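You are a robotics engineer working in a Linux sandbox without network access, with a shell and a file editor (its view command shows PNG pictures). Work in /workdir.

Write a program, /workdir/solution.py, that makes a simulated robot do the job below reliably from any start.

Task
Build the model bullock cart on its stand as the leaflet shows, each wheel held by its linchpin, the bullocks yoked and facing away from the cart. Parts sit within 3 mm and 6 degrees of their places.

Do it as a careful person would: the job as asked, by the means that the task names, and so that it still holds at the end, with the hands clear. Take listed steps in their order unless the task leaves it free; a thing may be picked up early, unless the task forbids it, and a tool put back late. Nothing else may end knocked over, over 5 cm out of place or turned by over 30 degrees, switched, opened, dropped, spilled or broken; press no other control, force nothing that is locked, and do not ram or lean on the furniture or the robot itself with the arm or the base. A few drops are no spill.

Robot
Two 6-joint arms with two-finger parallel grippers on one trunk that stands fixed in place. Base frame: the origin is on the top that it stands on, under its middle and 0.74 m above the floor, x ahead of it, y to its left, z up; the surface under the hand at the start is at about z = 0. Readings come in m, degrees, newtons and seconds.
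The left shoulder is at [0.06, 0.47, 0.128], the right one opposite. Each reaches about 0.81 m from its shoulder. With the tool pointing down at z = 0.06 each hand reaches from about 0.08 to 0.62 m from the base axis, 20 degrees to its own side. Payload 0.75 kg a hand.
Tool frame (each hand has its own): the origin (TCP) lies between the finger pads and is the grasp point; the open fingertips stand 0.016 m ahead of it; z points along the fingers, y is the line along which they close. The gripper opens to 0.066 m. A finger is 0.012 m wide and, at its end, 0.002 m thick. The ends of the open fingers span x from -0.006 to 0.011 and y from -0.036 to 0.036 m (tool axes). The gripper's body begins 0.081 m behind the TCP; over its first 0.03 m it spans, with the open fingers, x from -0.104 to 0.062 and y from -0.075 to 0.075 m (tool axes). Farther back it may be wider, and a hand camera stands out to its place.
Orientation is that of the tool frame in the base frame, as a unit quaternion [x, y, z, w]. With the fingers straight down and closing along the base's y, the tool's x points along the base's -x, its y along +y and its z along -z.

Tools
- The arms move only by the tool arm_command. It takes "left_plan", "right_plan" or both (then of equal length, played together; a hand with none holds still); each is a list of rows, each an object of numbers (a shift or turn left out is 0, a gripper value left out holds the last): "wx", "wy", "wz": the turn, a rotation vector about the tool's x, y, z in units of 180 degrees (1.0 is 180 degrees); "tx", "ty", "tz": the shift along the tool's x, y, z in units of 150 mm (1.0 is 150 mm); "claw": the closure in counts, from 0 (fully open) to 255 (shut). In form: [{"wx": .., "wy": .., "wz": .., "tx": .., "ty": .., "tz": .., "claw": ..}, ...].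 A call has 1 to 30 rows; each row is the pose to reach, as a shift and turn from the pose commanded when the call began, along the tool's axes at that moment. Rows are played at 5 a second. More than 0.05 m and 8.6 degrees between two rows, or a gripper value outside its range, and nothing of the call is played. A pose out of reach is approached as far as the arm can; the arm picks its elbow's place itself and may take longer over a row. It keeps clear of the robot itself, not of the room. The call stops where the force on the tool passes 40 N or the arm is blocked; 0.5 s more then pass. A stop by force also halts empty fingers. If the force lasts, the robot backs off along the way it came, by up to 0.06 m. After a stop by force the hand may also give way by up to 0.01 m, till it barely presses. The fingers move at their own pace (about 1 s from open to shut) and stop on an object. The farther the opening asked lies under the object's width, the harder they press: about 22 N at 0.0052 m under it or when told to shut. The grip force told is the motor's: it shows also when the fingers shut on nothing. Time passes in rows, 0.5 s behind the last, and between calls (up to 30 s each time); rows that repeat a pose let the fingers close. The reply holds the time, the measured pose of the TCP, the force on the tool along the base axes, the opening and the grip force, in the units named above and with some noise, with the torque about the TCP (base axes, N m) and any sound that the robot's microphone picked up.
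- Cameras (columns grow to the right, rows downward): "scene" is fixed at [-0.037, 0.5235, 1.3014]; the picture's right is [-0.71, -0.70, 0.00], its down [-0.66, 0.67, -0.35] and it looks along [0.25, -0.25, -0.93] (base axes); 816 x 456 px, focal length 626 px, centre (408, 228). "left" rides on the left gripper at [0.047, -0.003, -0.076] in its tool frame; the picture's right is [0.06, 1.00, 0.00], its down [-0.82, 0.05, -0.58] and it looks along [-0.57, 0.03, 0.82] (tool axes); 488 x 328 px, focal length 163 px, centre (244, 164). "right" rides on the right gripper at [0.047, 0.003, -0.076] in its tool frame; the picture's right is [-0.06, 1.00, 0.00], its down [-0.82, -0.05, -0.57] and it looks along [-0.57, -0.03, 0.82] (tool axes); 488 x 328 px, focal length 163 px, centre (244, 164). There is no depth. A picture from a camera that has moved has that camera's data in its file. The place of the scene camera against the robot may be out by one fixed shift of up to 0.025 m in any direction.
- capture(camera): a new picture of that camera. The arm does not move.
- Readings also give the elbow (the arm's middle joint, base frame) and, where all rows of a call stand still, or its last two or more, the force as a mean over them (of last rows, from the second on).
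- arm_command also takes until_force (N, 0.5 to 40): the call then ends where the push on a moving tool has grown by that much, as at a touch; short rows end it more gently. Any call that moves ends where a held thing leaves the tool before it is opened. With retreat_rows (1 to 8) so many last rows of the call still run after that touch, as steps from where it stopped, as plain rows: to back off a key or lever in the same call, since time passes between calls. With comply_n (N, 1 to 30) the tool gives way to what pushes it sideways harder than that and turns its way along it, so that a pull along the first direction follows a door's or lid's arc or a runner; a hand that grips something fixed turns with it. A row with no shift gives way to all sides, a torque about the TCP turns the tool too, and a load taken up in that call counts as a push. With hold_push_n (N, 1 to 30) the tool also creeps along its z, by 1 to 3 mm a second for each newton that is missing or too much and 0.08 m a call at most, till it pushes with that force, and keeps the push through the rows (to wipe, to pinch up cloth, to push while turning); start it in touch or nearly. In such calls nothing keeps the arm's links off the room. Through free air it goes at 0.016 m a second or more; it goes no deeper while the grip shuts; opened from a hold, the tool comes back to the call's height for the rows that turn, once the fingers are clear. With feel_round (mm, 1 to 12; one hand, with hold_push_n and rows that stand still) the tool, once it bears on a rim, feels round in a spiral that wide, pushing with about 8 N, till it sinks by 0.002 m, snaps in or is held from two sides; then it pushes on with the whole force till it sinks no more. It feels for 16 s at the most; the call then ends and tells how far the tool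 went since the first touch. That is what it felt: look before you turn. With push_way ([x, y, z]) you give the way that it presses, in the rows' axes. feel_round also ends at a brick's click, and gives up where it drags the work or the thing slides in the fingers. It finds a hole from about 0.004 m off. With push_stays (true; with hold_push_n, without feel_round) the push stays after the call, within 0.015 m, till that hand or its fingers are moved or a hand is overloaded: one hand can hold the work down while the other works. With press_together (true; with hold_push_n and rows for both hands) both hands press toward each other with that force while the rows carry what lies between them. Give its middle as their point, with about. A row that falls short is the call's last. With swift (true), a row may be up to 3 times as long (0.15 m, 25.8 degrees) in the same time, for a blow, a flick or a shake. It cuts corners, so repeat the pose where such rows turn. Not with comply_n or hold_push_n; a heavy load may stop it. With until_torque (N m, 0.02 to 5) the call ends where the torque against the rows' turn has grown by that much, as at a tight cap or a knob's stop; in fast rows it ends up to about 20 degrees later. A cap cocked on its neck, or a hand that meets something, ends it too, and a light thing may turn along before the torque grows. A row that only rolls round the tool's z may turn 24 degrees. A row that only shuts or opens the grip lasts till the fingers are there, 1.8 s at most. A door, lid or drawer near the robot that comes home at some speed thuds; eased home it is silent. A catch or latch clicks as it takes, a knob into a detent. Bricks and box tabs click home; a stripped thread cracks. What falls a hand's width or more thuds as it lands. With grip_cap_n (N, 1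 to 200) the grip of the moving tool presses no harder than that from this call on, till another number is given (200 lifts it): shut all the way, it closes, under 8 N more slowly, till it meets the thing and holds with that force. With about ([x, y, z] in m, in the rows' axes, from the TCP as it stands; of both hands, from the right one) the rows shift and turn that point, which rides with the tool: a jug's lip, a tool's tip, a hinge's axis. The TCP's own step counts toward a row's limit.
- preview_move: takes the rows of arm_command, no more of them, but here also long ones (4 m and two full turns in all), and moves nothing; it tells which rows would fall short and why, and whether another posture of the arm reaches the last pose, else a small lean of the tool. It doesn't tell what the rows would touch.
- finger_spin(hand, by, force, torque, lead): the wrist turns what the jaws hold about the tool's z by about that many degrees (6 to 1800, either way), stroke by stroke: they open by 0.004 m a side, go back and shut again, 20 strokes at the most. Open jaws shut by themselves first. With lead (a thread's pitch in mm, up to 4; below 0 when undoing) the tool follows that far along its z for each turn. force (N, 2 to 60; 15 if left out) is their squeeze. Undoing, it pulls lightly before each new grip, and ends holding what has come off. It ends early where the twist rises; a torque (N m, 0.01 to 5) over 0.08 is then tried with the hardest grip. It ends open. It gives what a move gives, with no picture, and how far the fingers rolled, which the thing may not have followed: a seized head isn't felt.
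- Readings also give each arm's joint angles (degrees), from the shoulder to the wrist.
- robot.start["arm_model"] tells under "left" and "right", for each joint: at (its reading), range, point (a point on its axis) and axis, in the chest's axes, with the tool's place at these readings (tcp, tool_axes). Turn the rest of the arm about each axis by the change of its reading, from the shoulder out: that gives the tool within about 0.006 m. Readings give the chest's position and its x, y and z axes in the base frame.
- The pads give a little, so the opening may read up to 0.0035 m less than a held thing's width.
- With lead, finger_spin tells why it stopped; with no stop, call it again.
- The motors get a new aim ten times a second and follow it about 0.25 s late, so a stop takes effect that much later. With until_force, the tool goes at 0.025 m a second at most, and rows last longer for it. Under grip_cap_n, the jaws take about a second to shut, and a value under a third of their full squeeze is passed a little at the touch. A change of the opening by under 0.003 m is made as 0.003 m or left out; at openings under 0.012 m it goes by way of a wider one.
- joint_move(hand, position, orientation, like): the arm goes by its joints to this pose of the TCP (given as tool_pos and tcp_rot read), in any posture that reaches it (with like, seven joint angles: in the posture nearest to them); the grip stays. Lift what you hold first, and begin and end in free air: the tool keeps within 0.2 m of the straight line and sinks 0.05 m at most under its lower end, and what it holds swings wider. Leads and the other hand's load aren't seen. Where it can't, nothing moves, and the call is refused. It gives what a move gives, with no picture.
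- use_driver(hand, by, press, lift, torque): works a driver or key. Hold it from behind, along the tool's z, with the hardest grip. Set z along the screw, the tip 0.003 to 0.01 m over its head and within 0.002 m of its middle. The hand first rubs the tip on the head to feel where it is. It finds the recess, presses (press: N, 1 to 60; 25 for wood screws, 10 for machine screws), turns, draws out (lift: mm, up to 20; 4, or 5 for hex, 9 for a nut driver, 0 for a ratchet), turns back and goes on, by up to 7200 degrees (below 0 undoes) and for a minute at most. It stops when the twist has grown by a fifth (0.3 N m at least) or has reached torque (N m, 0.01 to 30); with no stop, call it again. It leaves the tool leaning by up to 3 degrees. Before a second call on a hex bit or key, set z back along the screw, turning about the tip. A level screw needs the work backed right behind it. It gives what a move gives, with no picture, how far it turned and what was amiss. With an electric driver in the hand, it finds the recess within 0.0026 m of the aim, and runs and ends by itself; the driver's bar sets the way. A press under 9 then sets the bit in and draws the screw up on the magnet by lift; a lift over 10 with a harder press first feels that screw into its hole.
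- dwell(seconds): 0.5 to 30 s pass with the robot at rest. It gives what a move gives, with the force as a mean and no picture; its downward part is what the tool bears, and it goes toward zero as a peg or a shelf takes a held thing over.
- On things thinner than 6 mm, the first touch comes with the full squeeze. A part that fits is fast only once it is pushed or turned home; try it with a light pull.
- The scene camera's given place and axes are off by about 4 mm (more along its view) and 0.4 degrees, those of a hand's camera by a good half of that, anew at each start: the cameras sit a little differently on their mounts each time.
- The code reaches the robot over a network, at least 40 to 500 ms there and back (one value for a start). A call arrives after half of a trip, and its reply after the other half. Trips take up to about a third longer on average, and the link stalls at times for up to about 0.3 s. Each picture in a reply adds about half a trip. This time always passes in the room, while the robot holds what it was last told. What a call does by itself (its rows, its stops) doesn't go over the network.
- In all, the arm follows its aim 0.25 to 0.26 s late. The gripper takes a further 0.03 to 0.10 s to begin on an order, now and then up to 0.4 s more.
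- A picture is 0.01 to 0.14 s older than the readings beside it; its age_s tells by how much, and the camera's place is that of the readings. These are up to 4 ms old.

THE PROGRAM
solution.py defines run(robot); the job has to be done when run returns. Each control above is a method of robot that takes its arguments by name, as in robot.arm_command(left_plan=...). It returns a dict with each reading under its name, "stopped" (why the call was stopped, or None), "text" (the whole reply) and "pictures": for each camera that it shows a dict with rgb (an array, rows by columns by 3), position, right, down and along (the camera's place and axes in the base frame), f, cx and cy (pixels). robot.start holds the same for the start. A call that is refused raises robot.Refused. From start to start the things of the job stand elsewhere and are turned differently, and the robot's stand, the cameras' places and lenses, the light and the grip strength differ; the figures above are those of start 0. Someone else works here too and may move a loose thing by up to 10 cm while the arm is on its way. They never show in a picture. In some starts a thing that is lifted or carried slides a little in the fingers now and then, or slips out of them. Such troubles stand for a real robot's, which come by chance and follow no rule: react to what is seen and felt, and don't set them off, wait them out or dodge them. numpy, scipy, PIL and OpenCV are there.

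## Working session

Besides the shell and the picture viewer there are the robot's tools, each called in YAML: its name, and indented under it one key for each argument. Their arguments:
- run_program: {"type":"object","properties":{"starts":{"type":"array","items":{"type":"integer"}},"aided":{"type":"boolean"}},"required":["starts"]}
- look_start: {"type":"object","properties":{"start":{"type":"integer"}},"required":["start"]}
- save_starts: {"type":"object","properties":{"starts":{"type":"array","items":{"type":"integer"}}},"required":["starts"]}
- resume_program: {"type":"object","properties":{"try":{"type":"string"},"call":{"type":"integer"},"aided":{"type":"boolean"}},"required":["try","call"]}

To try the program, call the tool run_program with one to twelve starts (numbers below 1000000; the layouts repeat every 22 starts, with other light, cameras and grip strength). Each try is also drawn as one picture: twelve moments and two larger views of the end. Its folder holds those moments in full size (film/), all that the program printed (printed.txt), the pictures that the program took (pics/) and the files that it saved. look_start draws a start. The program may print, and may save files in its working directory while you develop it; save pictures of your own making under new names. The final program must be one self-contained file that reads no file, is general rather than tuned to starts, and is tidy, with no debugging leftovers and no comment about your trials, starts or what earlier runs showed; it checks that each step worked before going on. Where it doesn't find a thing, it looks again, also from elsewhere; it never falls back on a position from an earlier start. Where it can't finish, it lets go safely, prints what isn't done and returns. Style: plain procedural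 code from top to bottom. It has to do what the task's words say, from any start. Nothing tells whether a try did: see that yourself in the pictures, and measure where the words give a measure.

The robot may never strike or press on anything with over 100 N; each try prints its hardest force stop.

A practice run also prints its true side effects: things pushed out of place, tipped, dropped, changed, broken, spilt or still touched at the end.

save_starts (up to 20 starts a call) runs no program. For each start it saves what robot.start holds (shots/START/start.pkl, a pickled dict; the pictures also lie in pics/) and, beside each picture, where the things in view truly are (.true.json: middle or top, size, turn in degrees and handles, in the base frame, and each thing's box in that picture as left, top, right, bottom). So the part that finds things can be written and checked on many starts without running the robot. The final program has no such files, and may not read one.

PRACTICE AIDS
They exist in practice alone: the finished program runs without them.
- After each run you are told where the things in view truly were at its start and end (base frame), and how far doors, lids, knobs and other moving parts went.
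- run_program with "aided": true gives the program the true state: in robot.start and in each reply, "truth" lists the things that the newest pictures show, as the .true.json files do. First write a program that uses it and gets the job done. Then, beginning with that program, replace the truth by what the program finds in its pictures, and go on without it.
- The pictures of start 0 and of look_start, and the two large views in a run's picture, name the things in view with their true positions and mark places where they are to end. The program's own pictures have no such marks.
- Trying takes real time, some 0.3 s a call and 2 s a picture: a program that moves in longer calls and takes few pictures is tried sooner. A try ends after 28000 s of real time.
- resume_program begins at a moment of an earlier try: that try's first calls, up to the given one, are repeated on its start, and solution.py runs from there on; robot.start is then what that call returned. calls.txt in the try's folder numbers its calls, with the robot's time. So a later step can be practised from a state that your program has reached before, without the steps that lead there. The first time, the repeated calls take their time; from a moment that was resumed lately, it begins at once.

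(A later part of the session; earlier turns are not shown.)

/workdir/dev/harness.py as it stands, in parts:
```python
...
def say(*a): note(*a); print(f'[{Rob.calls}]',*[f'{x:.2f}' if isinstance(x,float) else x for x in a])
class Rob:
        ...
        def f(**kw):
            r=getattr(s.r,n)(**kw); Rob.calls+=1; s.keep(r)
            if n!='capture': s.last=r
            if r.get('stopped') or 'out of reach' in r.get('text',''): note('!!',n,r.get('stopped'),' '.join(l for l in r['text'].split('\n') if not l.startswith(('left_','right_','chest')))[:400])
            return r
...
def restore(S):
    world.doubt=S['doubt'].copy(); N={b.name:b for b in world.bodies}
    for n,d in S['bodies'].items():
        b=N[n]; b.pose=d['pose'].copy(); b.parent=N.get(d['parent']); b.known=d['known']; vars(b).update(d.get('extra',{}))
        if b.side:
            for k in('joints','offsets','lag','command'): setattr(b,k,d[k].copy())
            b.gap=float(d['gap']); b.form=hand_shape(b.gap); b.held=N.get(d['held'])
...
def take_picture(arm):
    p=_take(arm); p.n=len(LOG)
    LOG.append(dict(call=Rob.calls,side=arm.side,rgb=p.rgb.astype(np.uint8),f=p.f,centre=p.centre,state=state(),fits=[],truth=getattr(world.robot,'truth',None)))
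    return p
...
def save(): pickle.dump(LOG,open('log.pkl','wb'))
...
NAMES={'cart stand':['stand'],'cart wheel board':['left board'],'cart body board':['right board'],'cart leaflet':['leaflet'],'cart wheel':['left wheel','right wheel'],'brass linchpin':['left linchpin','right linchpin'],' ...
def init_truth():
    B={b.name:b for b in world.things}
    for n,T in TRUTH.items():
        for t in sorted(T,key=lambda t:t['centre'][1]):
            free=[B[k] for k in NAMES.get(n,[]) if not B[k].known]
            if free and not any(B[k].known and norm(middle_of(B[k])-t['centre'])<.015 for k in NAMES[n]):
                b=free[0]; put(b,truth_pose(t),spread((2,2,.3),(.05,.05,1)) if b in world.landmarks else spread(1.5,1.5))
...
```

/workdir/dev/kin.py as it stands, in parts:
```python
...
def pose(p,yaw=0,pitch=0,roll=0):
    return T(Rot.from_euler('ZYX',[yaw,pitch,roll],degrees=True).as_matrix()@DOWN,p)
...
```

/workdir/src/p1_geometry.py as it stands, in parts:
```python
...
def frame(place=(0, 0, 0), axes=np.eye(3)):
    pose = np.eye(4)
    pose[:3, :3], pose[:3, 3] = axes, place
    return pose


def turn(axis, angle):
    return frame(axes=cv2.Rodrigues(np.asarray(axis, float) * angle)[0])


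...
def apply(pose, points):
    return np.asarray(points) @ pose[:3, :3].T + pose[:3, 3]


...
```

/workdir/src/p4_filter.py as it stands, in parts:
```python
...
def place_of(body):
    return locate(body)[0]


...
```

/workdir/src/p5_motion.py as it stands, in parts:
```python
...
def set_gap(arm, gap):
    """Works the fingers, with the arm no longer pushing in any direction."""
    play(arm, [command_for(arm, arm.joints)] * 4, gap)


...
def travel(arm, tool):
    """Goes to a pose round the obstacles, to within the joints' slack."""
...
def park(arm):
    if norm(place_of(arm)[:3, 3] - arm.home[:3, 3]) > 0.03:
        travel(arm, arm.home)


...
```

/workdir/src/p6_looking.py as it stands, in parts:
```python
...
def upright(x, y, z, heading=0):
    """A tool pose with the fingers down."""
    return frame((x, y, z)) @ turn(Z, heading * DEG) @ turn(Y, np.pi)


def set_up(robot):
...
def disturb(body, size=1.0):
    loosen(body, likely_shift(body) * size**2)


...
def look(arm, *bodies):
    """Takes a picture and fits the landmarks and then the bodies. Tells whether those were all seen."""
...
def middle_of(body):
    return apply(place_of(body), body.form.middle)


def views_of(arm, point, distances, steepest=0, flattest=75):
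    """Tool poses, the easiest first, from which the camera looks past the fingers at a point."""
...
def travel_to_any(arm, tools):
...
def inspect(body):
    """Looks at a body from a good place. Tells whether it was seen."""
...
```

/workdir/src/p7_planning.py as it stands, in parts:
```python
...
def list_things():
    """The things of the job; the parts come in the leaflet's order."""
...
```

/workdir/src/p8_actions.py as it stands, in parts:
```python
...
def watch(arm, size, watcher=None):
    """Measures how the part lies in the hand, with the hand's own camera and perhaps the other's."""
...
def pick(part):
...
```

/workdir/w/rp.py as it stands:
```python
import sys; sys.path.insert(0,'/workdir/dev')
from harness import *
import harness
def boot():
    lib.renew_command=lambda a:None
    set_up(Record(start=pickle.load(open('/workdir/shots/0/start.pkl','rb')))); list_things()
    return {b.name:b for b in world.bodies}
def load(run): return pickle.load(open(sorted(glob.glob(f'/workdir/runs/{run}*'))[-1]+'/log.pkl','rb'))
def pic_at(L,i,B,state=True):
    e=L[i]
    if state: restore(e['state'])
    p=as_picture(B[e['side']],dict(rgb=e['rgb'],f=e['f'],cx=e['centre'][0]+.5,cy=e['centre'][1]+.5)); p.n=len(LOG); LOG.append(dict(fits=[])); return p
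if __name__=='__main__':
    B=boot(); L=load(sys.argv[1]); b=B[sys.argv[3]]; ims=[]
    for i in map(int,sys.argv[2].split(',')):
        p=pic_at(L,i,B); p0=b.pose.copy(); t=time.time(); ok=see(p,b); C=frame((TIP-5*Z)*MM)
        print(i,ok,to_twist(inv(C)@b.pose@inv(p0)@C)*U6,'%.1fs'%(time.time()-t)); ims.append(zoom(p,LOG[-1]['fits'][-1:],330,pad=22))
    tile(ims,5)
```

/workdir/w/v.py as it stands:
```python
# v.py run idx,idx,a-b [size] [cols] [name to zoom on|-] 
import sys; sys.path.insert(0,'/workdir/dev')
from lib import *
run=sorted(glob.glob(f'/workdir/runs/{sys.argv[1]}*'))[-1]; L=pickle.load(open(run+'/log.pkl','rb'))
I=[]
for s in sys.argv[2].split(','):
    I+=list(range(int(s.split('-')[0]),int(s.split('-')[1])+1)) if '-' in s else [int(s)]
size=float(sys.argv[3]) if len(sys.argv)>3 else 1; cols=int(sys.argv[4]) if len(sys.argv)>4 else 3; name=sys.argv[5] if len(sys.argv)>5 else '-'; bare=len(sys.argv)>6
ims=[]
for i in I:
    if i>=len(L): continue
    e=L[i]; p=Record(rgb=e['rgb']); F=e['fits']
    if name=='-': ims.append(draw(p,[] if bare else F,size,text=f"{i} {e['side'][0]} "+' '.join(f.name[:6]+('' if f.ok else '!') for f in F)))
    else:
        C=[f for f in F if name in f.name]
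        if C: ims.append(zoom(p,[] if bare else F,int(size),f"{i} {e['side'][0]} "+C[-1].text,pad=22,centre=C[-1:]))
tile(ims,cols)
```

View /workdir/start0/pics/000_scene.png

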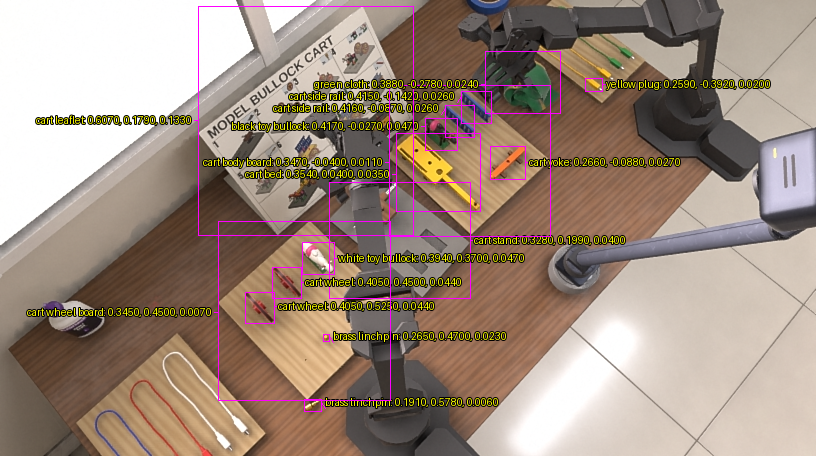

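```bash
cd /workdir; python3 w/v.py 018_start0 0-11 0.8 4; sed -n '/\[39[0-9]\]/,$p' runs/018_start0/notes.txt | grep -v settle | head -120 | cut -c1-170
```

```text
[390]  pic153 l bed n599 s0.98 c0.79 x1 
[390] entered 0.24 0.66 0.52 hand [ 0.52  0.35 -0.24 -0.21  0.36 -0.31]
[394]  pic154 l bed n512 s0.99 c0.58 x0 
[395]  pic155 r bed n281 s0.73 c0.64 x1 
[395] released [0.25 0.44 0.37] 0.28
[395] CHECKPOINT 395 bed
[395] bed True 1 [0.25 0.44 0.37] 6.18
[396] views right left rail 40 39.60 (0.12, 0.2)
[398]  pic156 r left rail n405 s0.89 c0.98 x2 
[398] plan left rail right 28 1 0.83 4.82 4.82 2
[401]  pic157 r stand n54 s0.89 c0.97 x1 WIDE 
[401]  pic157 r left rail n197 s0.98 c0.97 x2 
[403]  pic158 r left rail n205 s0.90 c0.98 x1 
[407]  pic159 r left rail n214 s0.83 c0.98 x3 
[407] at grip [-0.23 -0.27  0.29 -0.11  0.11 -0.09]
[408] gap 4.10 5.00
[410]  pic160 r left rail n179 s0.97 c0.98 x0 
[410] lifted [ 0.12  0.18  0.27 -0.7  -1.8  -0.49] 4.10
[410] CHECKPOINT 410 left rail
[410] held inf 4.23 (np.int64(0), np.int64(1))
[413]  pic161 r left rail n267 s0.95 c0.90 x3 
[416]  pic162 l left rail n272 s0.81 c0.95 x1 
[418]  pic163 l left rail n310 s0.80 c0.90 x1 WIDE 
[421]  pic164 l left rail n341 s0.76 c0.65 x1 
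[423]  pic165 l left rail n344 s0.77 c0.70 x3 
[423] at grip [ 0.35  0.05  0.05  0.07 -0.41  0.15]
[424] gap 4.10 5.00
[427]  pic166 r left rail n204 s1.00 c0.75 x0 
[428]  pic167 l left rail n314 s0.75 c0.81 x3 
[428] passed [-0.29  0.04 -0.05  0.54 -0.25  0.21] 4.10
[428] CHECKPOINT 428 left rail
[428] seat left 0.86
[431]  pic168 l left rail n344 s0.87 c0.78 x6 WIDE 
[431] views right left rail 40 23.75 (0.12, 0.2)
[432] CHECKPOINT 432 standoff
[433]  pic169 r stand n112 s0.85 c0.99 x1 WIDE 
[433]  pic169 r bed n118 s0.88 c0.25 x4 WIDE 
[433]  pic169 r left rail n360 s0.82 c0.89 x7 
[434]  pic170 l left rail n360 s0.84 c0.62 x1 
[434] aim 4.87 [27.93  2.49  2.6 ]
[436]  pic171 r left rail n325 s0.86 c0.87 x9 
[437]  pic172 l stand n42 s0.66 c0.93 x7 WIDE 
[437]  pic172 l bed n247 s0.68 c0.03 x10 WIDE 
[437]  pic172 l left rail n357 s0.82 c0.39 x1 
[437] aim 3.40 [6.66 3.34 0.57]
[445]  pic173 r stand n104 s0.86 c0.98 x6 WIDE 
[445]  pic173 r bed n47 s0.90 c0.14 x8 WIDE 
[445]  pic173 r left rail n325 s0.73 c0.90 x5 WIDE 
[446]  pic174 l stand n32 s0.77 c0.99 x7 WIDE 
[446]  pic174 l bed n214 s0.99 c0.13 x6 WIDE 
[446]  pic174 l left rail n357 s0.89 c0.42 x10 WIDE 
[446] SLID left rail [ 2.35  1.64  2.03 -0.91 -1.27 -1.04] [0.88 0.03 0.47]
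[446] aim 1.20 [13.6   1.68  3.98]
[455]  pic175 r stand n165 s0.76 c0.82 x1 WIDE 
[455]  pic175 r left rail n306 s0.69 c0.91 x9 WIDE 
[456]  pic176 l left rail n268 s0.87 c0.44 x5 WIDE 
[456] SLID left rail [ 4.59  0.05  1.48  0.17  1.76 -0.74] [ 0.86 -0.01  0.51]
[456] aim 2.05 [6.58 0.77 1.56]
[461]  pic177 r stand n104 s0.86 c0.98 x7 WIDE 
[461]  pic177 r bed n30 s0.73 c0.11 x3 WIDE 
[461]  pic177 r left rail n316 s0.67 c0.94 x34 
[462]  pic178 l left rail n316 s0.90 c0.43 x2 WIDE 
[462] aim 3.52 [14.54  3.4   4.08]
[471]  pic179 r left rail n275 s0.80 c0.93 x3 WIDE 
[472]  pic180 l stand n54 s0.72 c1.00 x5 WIDE 
[472]  pic180 l bed n90 s0.32 c0.01 x3 WIDE REJECT
[472]  pic180 l left rail n299 s0.92 c0.53 x4 WIDE 
[472] entered 9.70 23.87 2.38 hand [ -7.94 -24.46  -4.21   0.08  -2.07   1.16]
[474]  pic181 r stand n126 s0.70 c0.93 x5 WIDE 
[474]  pic181 r left rail n349 s0.72 c0.91 x13 
[475]  pic182 l stand n20 s0.62 c0.69 x1 WIDE 
[475]  pic182 l bed n227 s0.93 c0.04 x10 WIDE 
[475]  pic182 l left rail n271 s0.78 c0.71 x4 WIDE 
[475] aim 3.94 [12.28  1.18  4.34]
[480]  pic183 r stand n102 s0.89 c0.99 x6 WIDE 
[480]  pic183 r left rail n346 s0.81 c0.95 x5 WIDE 
[481]  pic184 l bed n158 s0.98 c0.17 x7 WIDE 
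[481]  pic184 l left rail n312 s0.87 c0.31 x3 WIDE 
[481] aim 3.89 [14.67  3.15  3.04]
[490]  pic185 r left rail n356 s0.82 c0.93 x6 WIDE 
[491]  pic186 l left rail n302 s0.86 c0.40 x6 WIDE 
[491] SLID left rail [ 2.34  0.04 -0.57 -0.01  4.26 -0.97] [ 0.87 -0.02  0.49]
[491] aim 5.32 [9.52 3.02 3.21]
[500]  pic187 r left rail n337 s0.77 c0.95 x7 WIDE 
[501]  pic188 l left rail n184 s0.83 c0.16 x4 WIDE 
[501] aim 1.12 [11.96  0.31  1.54]
[510]  pic189 r left rail n350 s0.78 c0.95 x6 WIDE 
[511]  pic190 l left rail n341 s0.77 c0.11 x5 
[511] SLID left rail [-1.41 -1.35  1.36  1.69 -3.66  1.23] [ 0.89 -0.    0.45]
[511] aim 6.08 [12.67  3.57  4.48]
[519]  pic191 r left rail n306 s0.81 c0.94 x1 
[520]  pic192 l bed n292 s0.97 c0.10 x8 WIDE 
[520]  pic192 l left rail n205 s0.82 c0.41 x7 WIDE 
[520] SLID left rail [ 1.47  1.17 -1.18 -1.98  5.91 -0.7 ] [ 0.86 -0.01  0.5 ]
[520] entered 6.43 4.52 7.51 hand [-5.51  5.65 -3.98  1.57  4.61 -5.71]
[522]  pic193 r bed n25 s0.80 c0.03 x1 WIDE 
[522]  pic193 r left rail n348 s0.70 c0.93 x20 
[523]  pic194 l left rail n270 s0.88 c0.65 x3 WIDE 
[523] aim 2.82 [15.72  1.07  1.81]
[529]  pic195 r left rail n317 s0.72 c0.94 x21 
[530]  pic196 l left rail n343 s0.88 c0.51 x1 
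[530] aim 1.39 [9.64 0.76 1.36]
[535]  pic197 r left rail n318 s0.66 c0.95 x8 
[536]  pic198 l left rail n344 s0.89 c0.59 x1 
[536] aim 0.43 [12.63  0.58  0.76]
[545]  pic199 r left rail n356 s0.76 c0.94 x2 WIDE 
[546]  pic200 l left rail n340 s0.90 c0.58 x2 WIDE 
[546] aim 1.83 [11.76  1.07  0.66]
[549]  pic201 r bed n44 s0.89 c0.08 x0 WIDE 
[549]  pic201 r left rail n332 s0.70 c0.95 x5 
[550]  pic202 l left rail n347 s0.90 c0.56 x1 
[550] aim 0.99 [13.38  1.28  0.84]
[559]  pic203 r bed n51 s0.83 c0.04 x10 WIDE 
[559]  pic203 r left rail n280 s0.76 c0.92 x3 
[560]  pic204 l left rail n312 s0.88 c0.52 x4 WIDE 
[560] entered 6.70 1.93 8.06 hand [-6.13  6.23 -3.16  3.98  1.11 -6.92]
[562]  pic205 r left rail n363 s0.70 c0.93 x12 
[563]  pic206 l bed n201 s0.99 c0.09 x6 WIDE 
[563]  pic206 l left rail n298 s0.92 c0.69 x2 WIDE 
[563] aim 3.09 [15.48  1.83  2.23]
```

```bash
cd /workdir; python3 w/v.py 018_start0 169-180 0.85 4 -; cp w/a.png w/b.png; python3 w/v.py 018_start0 0-11 0.8 4
```

```text
(no output)
```

View /workdir/w/b.png

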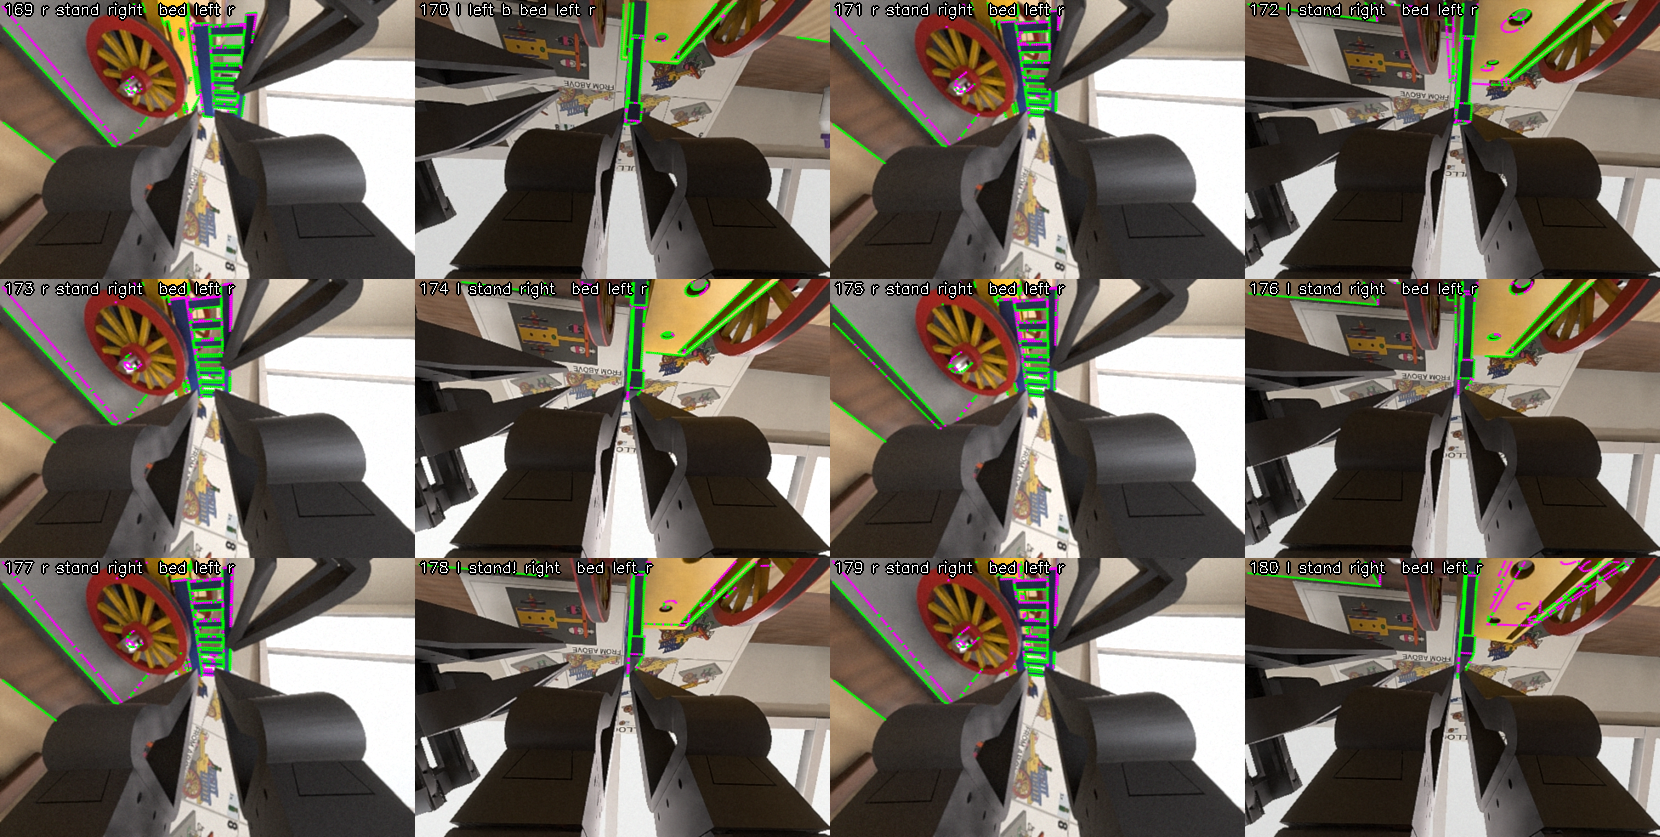

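View /workdir/w/a.png

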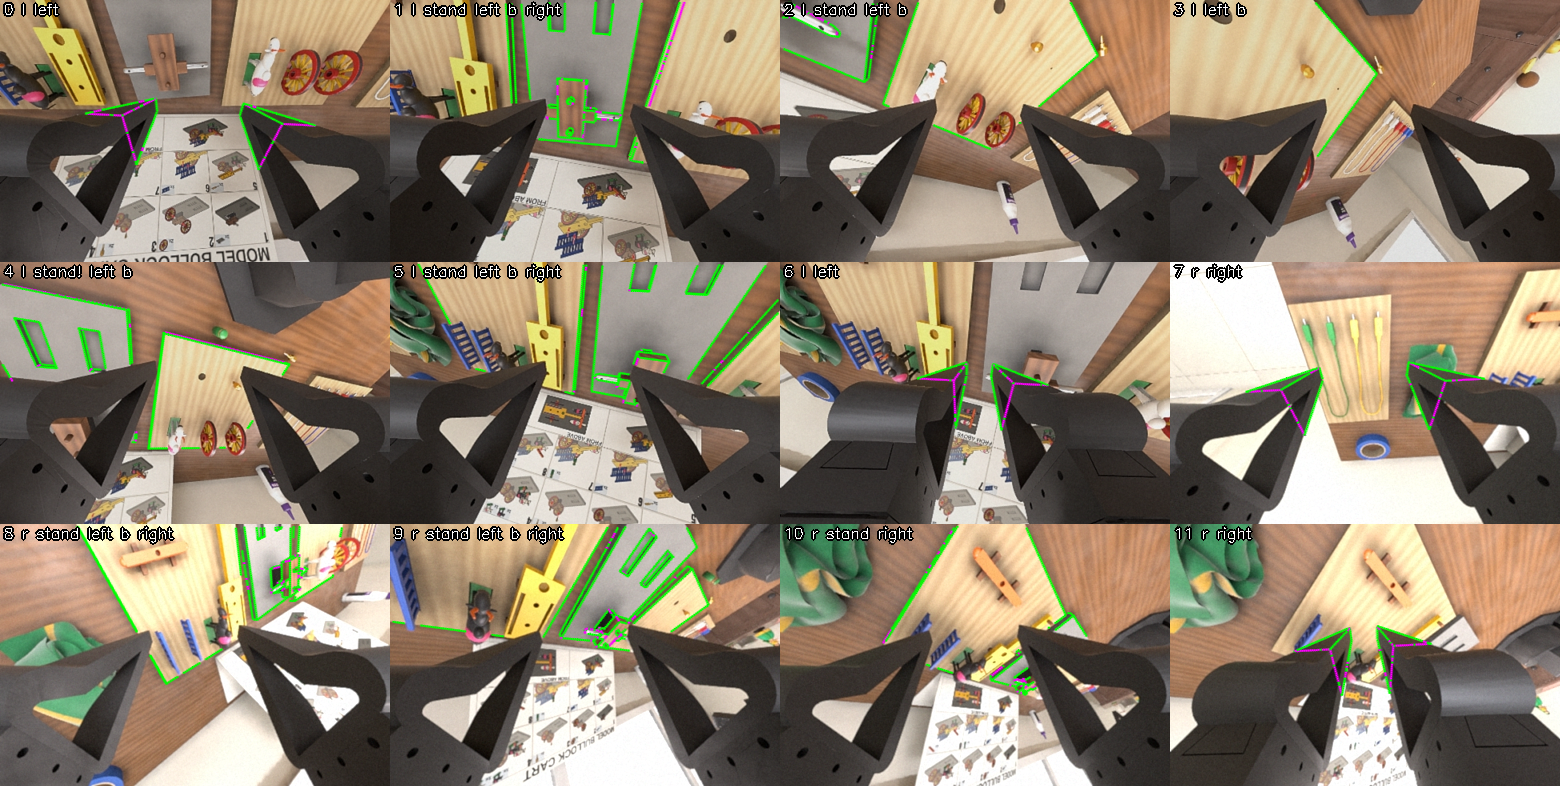

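```bash
cd /workdir; cat w/q5.py; python3 w/q5.py 018_start0 "cart stand,cart bed" | tail -40 | cut -c1-150; grep -A0 settle runs/018_start0/notes.txt | sed -n '/\[43[0-9]\]/,/\[46[0-9]\]/p' | head -24
```

```text
import sys; sys.path.insert(0,'/workdir/dev')
from lib import *
L=pickle.load(open(sorted(glob.glob(f'/workdir/runs/{sys.argv[1]}*'))[-1]+'/log.pkl','rb'))
last={}
for i,e in enumerate(L):
    for t in e['truth'] or []:
        if any(k in t['name'] for k in sys.argv[2].split(',')) :
            v=np.r_[np.array(t['centre'])*1e3,t.get('yaw',0),t.get('tilt',0)]
            if t['name'] not in last or abs(v-last[t['name']]).max()>1.1: print(i,e['call'],t['name'],v); last[t['name']]=v
0 3 cart stand [328. 199.  40. -86.   0.]
0 3 cart bed [354.  40.  35. -91.   0.]
144 374 cart bed [354.  40.  64. -92.   0.]
145 376 cart bed [338. 199. 114. -86.   1.]
148 381 cart bed [338. 200.  95. -86.   1.]
150 386 cart bed [338. 199.  97. -86.   1.]
152 389 cart bed [338. 199.  81. -86.   0.]
179 471 cart bed [338. 199.  82. -86.   4.]
180 472 cart bed [338. 198.  83. -86.   6.]
181 474 cart bed [338. 200.  81. -86.   0.]
191 519 cart bed [338. 199.  83. -86.   6.]
193 522 cart bed [338. 200.  81. -86.   0.]
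203 559 cart bed [338. 198.  85. -86.   8.]
205 562 cart bed [338. 200.  81. -86.   0.]
215 600 cart bed [338. 198.  83. -86.   7.]
217 603 cart bed [337. 200.  81. -86.   0.]
223 619 cart bed [338. 198.  83. -86.   7.]
225 622 cart bed [337. 200.  81. -86.   0.]
235 663 cart bed [338. 198.  85. -86.   9.]
[435] settle 0 0.36 [-0.05  0.09  0.2   0.37  0.07 -0.56] [1. 1. 1. 1. 1. 1.]
--
[438] settle 0 1.07 [ 0.   -0.11  0.02  0.11 -0.27  0.28] [1. 1. 1. 1. 1. 1.]
[439] settle 1 0.80 [ 0.03  0.03  0.12 -0.06 -0.01 -0.07] [0. 1. 0. 1. 1. 1.]
[440] settle 2 0.70 [ 0.04 -0.1  -0.2  -0.29  0.21  0.06] [1. 1. 1. 1. 0. 0.]
[441] settle 3 1.40 [ 0.    0.08 -0.14 -0.71  0.2   0.65] [1. 1. 1. 1. 1. 0.]
[442] settle 4 0.52 [ 0.04 -0.17  0.13  0.29 -0.14  0.18] [0. 1. 1. 1. 1. 1.]
[443] settle 5 0.66 [-0.1   0.22 -0.04 -0.04  0.34 -0.08] [1. 1. 1. 1. 1. 1.]
[444] settle 6 0.30 [ 0.01  0.05 -0.05 -0.03  0.03  0.36] [1. 1. 1. 0. 1. 0.]
--
[447] settle 0 0.63 [ 0.01 -0.03 -0.05  0.17  0.1  -0.26] [1. 1. 1. 1. 1. 1.]
[448] settle 1 0.48 [-0.03 -0.01  0.08  0.2  -0.13  0.15] [0. 1. 1. 1. 1. 1.]
[449] settle 2 0.45 [-0.05  0.02 -0.22 -0.2   0.25 -0.01] [1. 1. 1. 1. 1. 1.]
[450] settle 3 1.16 [ 0.13 -0.23  0.32  0.01 -0.45  0.31] [1. 1. 1. 1. 1. 0.]
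[451] settle 4 1.71 [-0.05 -0.02  0.05 -0.38  0.23  0.67] [1. 1. 1. 0. 1. 1.]
[452] settle 5 1.07 [-0.05 -0.06  0.11  0.09 -0.23  0.18] [1. 1. 1. 1. 1. 1.]
[453] settle 6 0.55 [-0.02  0.1  -0.03 -0.12  0.17 -0.08] [1. 1. 1. 1. 1. 1.]
[454] settle 7 0.60 [ 0.07 -0.04  0.15  0.08 -0.15  0.06] [1. 1. 1. 1. 1. 0.]
--
[457] settle 0 0.54 [-0.02  0.05 -0.32 -0.34  0.22  0.37] [1. 1. 1. 1. 1. 1.]
[458] settle 1 0.73 [-0.09  0.16  0.24  0.33  0.17 -0.87] [1. 1. 1. 1. 1. 1.]
[459] settle 2 1.09 [ 0.02  0.12  0.21  0.04 -0.01 -0.05] [1. 1. 1. 1. 1. 1.]
[460] settle 3 0.35 [ 0.02  0.09  0.09 -0.03 -0.06 -0.21] [1. 1. 1. 0. 0. 0.]
```

```bash
cd /workdir; cat > w/q8.py <<'E'
import sys; sys.path.insert(0,'/workdir/w')
from rp import *
B=boot(); L=load(sys.argv[1]); b=B[sys.argv[2]]; tn=[k for k,v in NAMES.items() if b.name in v][0]
for i in range(int(sys.argv[3]),int(sys.argv[4])):
    restore(L[i]['state']); a=b.parent
    T=[t for t in L[i]['truth'] or [] if t['name']==tn]
    if not T: continue
    t=min(T,key=lambda t:norm(np.array(t['centre'])-middle_of(b)))
    if a in world.arms:
        H=inv(place_of(a)); print(i,L[i]['call'],L[i]['side'][0],'true',np.array(t['centre'])*1e3,t.get('yaw'),t.get('tilt'),'true in hand',apply(H,t['centre'])*1e3,'est',apply(H,middle_of(b))*1e3, 'hand z %.1f'%(place_of(a)[2,3]*1e3))
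E
python3 w/q8.py 018_start0 "left rail" 160 195; python3 w/v.py 018_start0 156,161,162,165,166,169,171,177 400 4 rail
```

```text
160 410 r true [ 415. -141.   54.] -91.0 0 true in hand [27.15  0.27 33.01] est [26.14 -0.11 32.48] hand z 78.4
161 413 r true [337. -39. 209.] 6.0 13 true in hand [23.35  1.31 34.06] est [26.85 -0.35 31.72] hand z 224.9
162 416 l true [337. -39. 212.] 6.0 14 true in hand [23.73  0.66 33.9 ] est [27.01  0.03 32.51] hand z 227.6
163 418 l true [337. -39. 213.] 6.0 14 true in hand [23.43  0.91 33.82] est [26.94 -0.   32.55] hand z 228.5
164 421 l true [338. -38. 214.] 6.0 14 true in hand [23.74  2.   35.16] est [25.83 -0.14 34.92] hand z 230.4
165 423 l true [338. -39. 215.] 6.0 14 true in hand [23.07  1.77 34.5 ] est [25.49 -0.09 34.98] hand z 231.1
166 427 r true [337. -38. 216.] 6.0 14 true in hand [19.38  1.1  18.24] est [19.9  -0.18 16.45] hand z 242.5
167 428 l true [337. -38. 216.] 6.0 14 true in hand [19.38  1.08 18.23] est [19.44 -0.27 17.21] hand z 242.5
168 431 l true [407. 182. 124.] 95.0 1 true in hand [19.54 -1.12 17.24] est [20.09  0.04 16.91] hand z 149.5
169 433 r true [406. 183. 122.] 95.0 0 true in hand [19.8  -0.66 16.95] est [20.21  1.42 16.4 ] hand z 147.6
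170 434 l true [406. 183. 122.] 95.0 0 true in hand [19.9  -0.41 16.86] est [20.18  1.24 16.74] hand z 147.6
171 436 r true [405. 181. 105.] 92.0 1 true in hand [19.68 -0.77 17.59] est [20.22  1.29 16.77] hand z 130.7
172 437 l true [405. 181. 105.] 92.0 1 true in hand [19.84 -0.56 17.42] est [20.15  1.21 17.  ] hand z 130.8
173 445 r true [404. 178. 108.] 91.0 3 true in hand [22.05 -0.34 18.32] est [20.12  1.21 16.98] hand z 136.1
174 446 l true [404. 178. 107.] 91.0 3 true in hand [22.87 -0.34 18.77] est [22.66  1.41 18.59] hand z 136.0
175 455 r true [405. 179. 102.] 91.0 1 true in hand [25.27 -1.05 20.1 ] est [22.46  2.57 19.36] hand z 134.0
176 456 l true [405. 179. 102.] 91.0 1 true in hand [25.16 -0.95 20.08] est [25.35  2.2  21.35] hand z 133.9
177 461 r true [406. 180. 106.] 91.0 2 true in hand [25.1  -0.5  20.65] est [27.18  2.37 20.27] hand z 138.0
178 462 l true [406. 179. 105.] 91.0 2 true in hand [26.19 -1.25 20.86] est [26.16  1.99 21.32] hand z 138.0
179 471 r true [406. 180. 101.] 91.0 3 true in hand [24.76  0.63 20.49] est [25.7   2.71 21.7 ] hand z 132.9
180 472 l true [406. 179. 100.] 91.0 2 true in hand [25.61 -0.29 21.02] est [25.99  2.01 21.5 ] hand z 132.9
181 474 r true [406. 179. 106.] 91.0 1 true in hand [25.47 -0.51 20.62] est [25.24  3.21 21.77] hand z 138.5
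182 475 l true [406. 179. 107.] 91.0 0 true in hand [24.57 -0.39 20.07] est [25.49  2.74 21.49] hand z 138.5
183 480 r true [406. 180. 107.] 90.0 5 true in hand [25.55 -0.67 21.14] est [27.07  2.65 19.75] hand z 139.4
184 481 l true [406. 180. 107.] 90.0 5 true in hand [25.57 -0.58 21.15] est [25.66  1.87 21.23] hand z 139.4
185 490 r true [403. 180. 105.] 89.0 3 true in hand [24.99 -0.63 20.73] est [25.5   2.61 20.44] hand z 136.9
186 491 l true [403. 180. 105.] 89.0 3 true in hand [25.03 -0.51 20.77] est [26.09  1.65 21.01] hand z 137.0
187 500 r true [406. 180. 107.] 89.0 6 true in hand [24.78 -0.69 20.83] est [28.17  2.28 18.23] hand z 138.4
188 501 l true [406. 180. 107.] 89.0 6 true in hand [24.82 -0.54 20.81] est [25.86  1.51 20.79] hand z 138.4
189 510 r true [406. 180. 107.] 90.0 5 true in hand [25.58 -0.82 20.62] est [27.53  2.22 17.97] hand z 139.2
190 511 l true [406. 180. 107.] 90.0 5 true in hand [25.6  -0.73 20.58] est [25.93  1.93 21.24] hand z 139.2
191 519 r true [404. 180. 100.] 92.0 2 true in hand [25.64 -0.09 20.71] est [25.87  1.3  20.91] hand z 132.6
192 520 l true [404. 179. 100.] 91.0 1 true in hand [25.63 -1.08 20.69] est [25.88  1.54 20.89] hand z 132.6
193 522 r true [404. 179. 110.] 91.0 1 true in hand [25.27 -0.92 20.09] est [27.78  2.33 17.38] hand z 142.0
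194 523 l true [404. 179. 111.] 91.0 1 true in hand [24.49 -0.77 19.48] est [25.9   1.97 20.73] hand z 142.0
```

View /workdir/w/a.png

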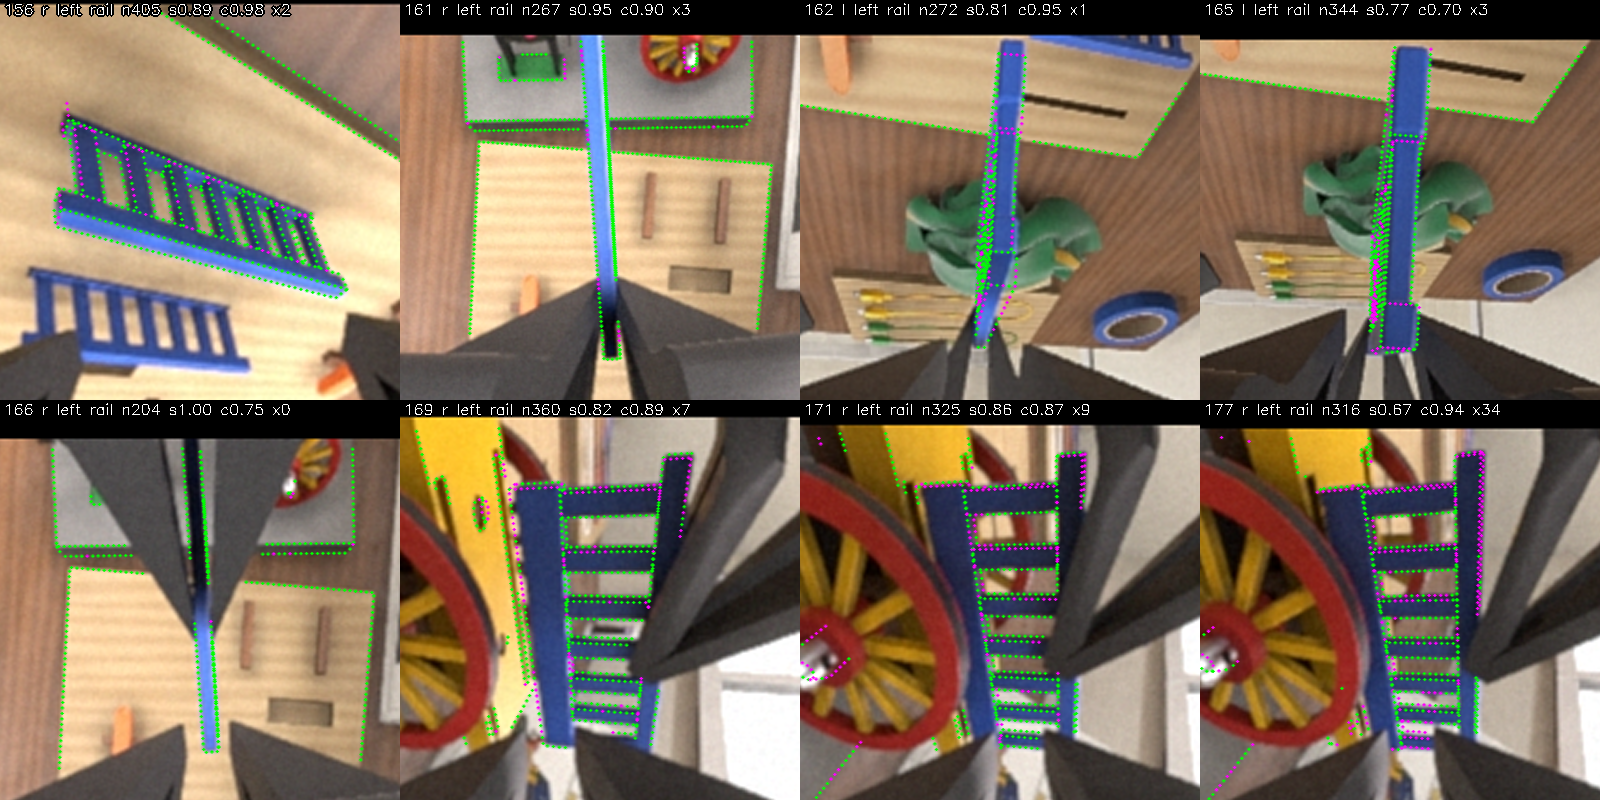

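```bash
cd /workdir; python3 - <<'E'
import sys; sys.path.insert(0,'/workdir/w')
from rp import *
seen=set()
for r in('017_start0','018_start0','018_start1','018_start2'):
    L=load(r)
    for e in L:
        for t in e['truth'] or []:
            if t['name'] not in seen and ('cart' in t['name'] or 'toy' in t['name'] or 'doll' in t['name'] or 'linch' in t['name']): seen.add(t['name']); print({k:v for k,v in t.items() if k not in('box','camera')})
    for n in('bullock','rail','doll','yoke'):
        print(r,n,[(i,e['side'][0],int(norm(f.pose[:3,3])*1e3)) for i,e in enumerate(L) for f in e['fits'] if n in f.name][:44:2])
E
```

```text
{'name': 'cart stand', 'centre': [0.328, 0.199, 0.04], 'size': [0.16, 0.27, 0.079], 'yaw': -86.0, 'tilt': 0, 'foot_top_z': [0.0, 0.079]}
{'name': 'cart wheel', 'centre': [0.405, 0.525, 0.044], 'size': [0.079, 0.079, 0.02], 'yaw': 0.0, 'tilt': 90, 'foot_top_z': [0.004, 0.083]}
{'name': 'brass linchpin', 'centre': [0.191, 0.578, 0.006], 'size': [0.012, 0.012, 0.037], 'yaw': 168.0, 'tilt': 90, 'foot_top_z': [0.0, 0.012]}
{'name': 'cart side rail', 'centre': [0.416, -0.087, 0.026], 'size': [0.005, 0.092, 0.043], 'yaw': -91.0, 'tilt': 0, 'foot_top_z': [0.004, 0.047]}
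{'name': 'white toy bullock', 'centre': [0.394, 0.37, 0.047], 'size': [0.024, 0.09, 0.085], 'yaw': -90.0, 'tilt': 0, 'foot_top_z': [0.004, 0.089]}
{'name': 'black toy bullock', 'centre': [0.417, -0.027, 0.047], 'size': [0.024, 0.09, 0.085], 'yaw': -91.0, 'tilt': 0, 'foot_top_z': [0.004, 0.089]}
{'name': 'cart bed', 'centre': [0.354, 0.04, 0.035], 'size': [0.056, 0.231, 0.026], 'yaw': -91.0, 'tilt': 0, 'foot_top_z': [0.022, 0.048]}
{'name': 'cart yoke', 'centre': [0.266, -0.088, 0.027], 'size': [0.1, 0.013, 0.01], 'yaw': -91.0, 'tilt': 0, 'foot_top_z': [0.022, 0.032]}
{'name': 'cart body board', 'centre': [0.347, -0.04, 0.011], 'size': [0.26, 0.28, 0.022], 'yaw': -91.0, 'tilt': 0, 'foot_top_z': [0.0, 0.022]}
{'name': 'cart leaflet', 'centre': [0.607, 0.179, 0.133], 'size': [0.42, 0.193, 0.265], 'yaw': -91.0, 'tilt': 0, 'foot_top_z': [0.0, 0.265]}
{'name': 'cart wheel board', 'centre': [0.345, 0.45, 0.007], 'size': [0.26, 0.28, 0.014], 'yaw': -90.0, 'tilt': 0, 'foot_top_z': [0.0, 0.014]}
{'name': 'green peg doll', 'centre': [0.183, 0.403, 0.021], 'size': [0.014, 0.014, 0.041], 'yaw': -133.0, 'tilt': 0, 'foot_top_z': [0.0, 0.041]}
017_start0 bullock [(77, 'l', 168), (79, 'l', 164), (81, 'l', 141), (83, 'l', 141), (85, 'l', 141), (87, 'l', 141), (89, 'l', 141), (91, 'l', 171), (93, 'r', 178), (95, 'l', 146), (97, 'l', 128), (97, 'l', 130), (98, 'l', 130), (99, 'l', 129), (99, 'l', 130), (100, 'r', 178), (101, 'l', 136), (103, 'l', 136), (105, 'l', 135), (107, 'l', 136), (109, 'l', 135), (111, 'l', 165)]
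017_start0 rail []
017_start0 doll []
017_start0 yoke []
018_start0 bullock [(102, 'l', 170), (104, 'l', 164), (106, 'l', 143), (108, 'r', 169), (110, 'r', 180), (112, 'r', 180), (114, 'r', 183), (116, 'l', 173), (118, 'l', 188), (120, 'r', 170), (122, 'l', 146), (124, 'l', 128), (126, 'r', 167), (128, 'r', 173), (130, 'r', 172), (132, 'r', 171), (134, 'r', 175), (136, 'r', 177), (138, 'l', 154)]
018_start0 rail [(156, 'r', 147), (158, 'r', 153), (160, 'r', 129), (162, 'l', 136), (164, 'l', 104), (166, 'r', 166), (168, 'l', 104), (170, 'l', 104), (172, 'l', 104), (174, 'l', 107), (176, 'l', 107), (178, 'l', 109), (180, 'l', 110), (182, 'l', 106), (184, 'l', 108), (186, 'l', 104), (188, 'l', 104), (190, 'l', 108), (192, 'l', 103), (194, 'l', 106), (196, 'l', 108), (198, 'l', 108)]
018_start0 doll []
018_start0 yoke []
018_start1 bullock []
018_start1 rail []
018_start1 doll []
018_start1 yoke []
018_start2 bullock []
018_start2 rail []
018_start2 doll []
018_start2 yoke []
```

```bash
cd /workdir; cat >> dev/harness.py <<'E'
def start_no(): return int(os.getcwd().split('start')[-1])
def survey_truth():
    init_truth()
    for a in world.arms: see(take_picture(a),a,(0,))
    for a,pts in zip(world.arms,([(.38,.2),(.4,.42),(.22,.55),(.22,.35),(.22,.12)],[(.4,-.02),(.36,-.17),(.22,-.08),(.3,.12)])):
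        park(a.other)
        for p in pts:
            V,c=views_of(a,np.r_[p,.02],(.26,.31),0,35); travel_to_any(a,V[:5]); look(a); init_truth()
        set_gap(a,.02); see(take_picture(a),a,(0,)); set_gap(a,.066)
    say('unknown',[b.name for b in world.things if not b.known])
E
cat > solution.py <<'E'
import sys; sys.path.insert(0,'/workdir/dev')
from harness import *
def run(robot):
  try:
    robot=Rob(robot); set_up(robot); list_things(); survey_truth(); B={b.name:b for b in world.things}
    for p in world.parts:
        if p.known and p.name in('left linchpin','right linchpin','doll','yoke','bed','left rail','white bullock','left wheel'): inspect(p)
    if start_no()>5: return
    drops=[(.19,.12),(.2,.22),(.17,-.02),(.3,.4),(.3,.52),(.28,-.0),(.33,-.14),(.17,.3)]
    for n,d in zip(('doll','white bullock','yoke','left linchpin','left wheel','left rail','black bullock','bed'),drops):
        p=B[n]
        if not p.known: continue
        try:
            pick(p); a=p.parent; s=1 if a.side=='left' else -1
            travel(a,frame((.3,.03*s,.2))@turn(X,-55*s*DEG)@upright(0,0,0,-90*s)); watch(a,1); o=a.other
            V,c=views_of(o,middle_of(p),(.085,.13) if p.form.radius<.03 else (.11,.15),0,150); used=[]
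            for v in V:
                ray=v[:3,:3]@CLEAR_RAY
                if all(ray@u<.9 for u in used) and len(used)<7 and travel_to_any(o,[v]): used.append(ray); disturb(p,.3); look(o,p)
            park(o)
            if n=='bed': break
            t=place_of(a); T=upright(*d,.12,-40*s if d[1]*s<.3 else 0); travel(a,T); set_gap(a,.066); a.held=None; p.parent=None; p.known=False; park(a)
        except Setback as e:
            say(n,e)
            for a in world.arms:
                if a.held: set_gap(a,.066); a.held.parent=None; a.held.known=False; a.held=None
    for a,pts in zip(world.arms,([(.3,.45),(.2,.3),(.2,.15)],[(.3,-.1),(.2,0)])):
        if a.held: continue
        try: park(a.other)
        except Setback: pass
        for p in pts:
            V,c=views_of(a,np.r_[p,.02],(.24,.28),0,35); travel_to_any(a,V[:5]); look(a)
  finally: save()
E
```

```text
(no output)
```

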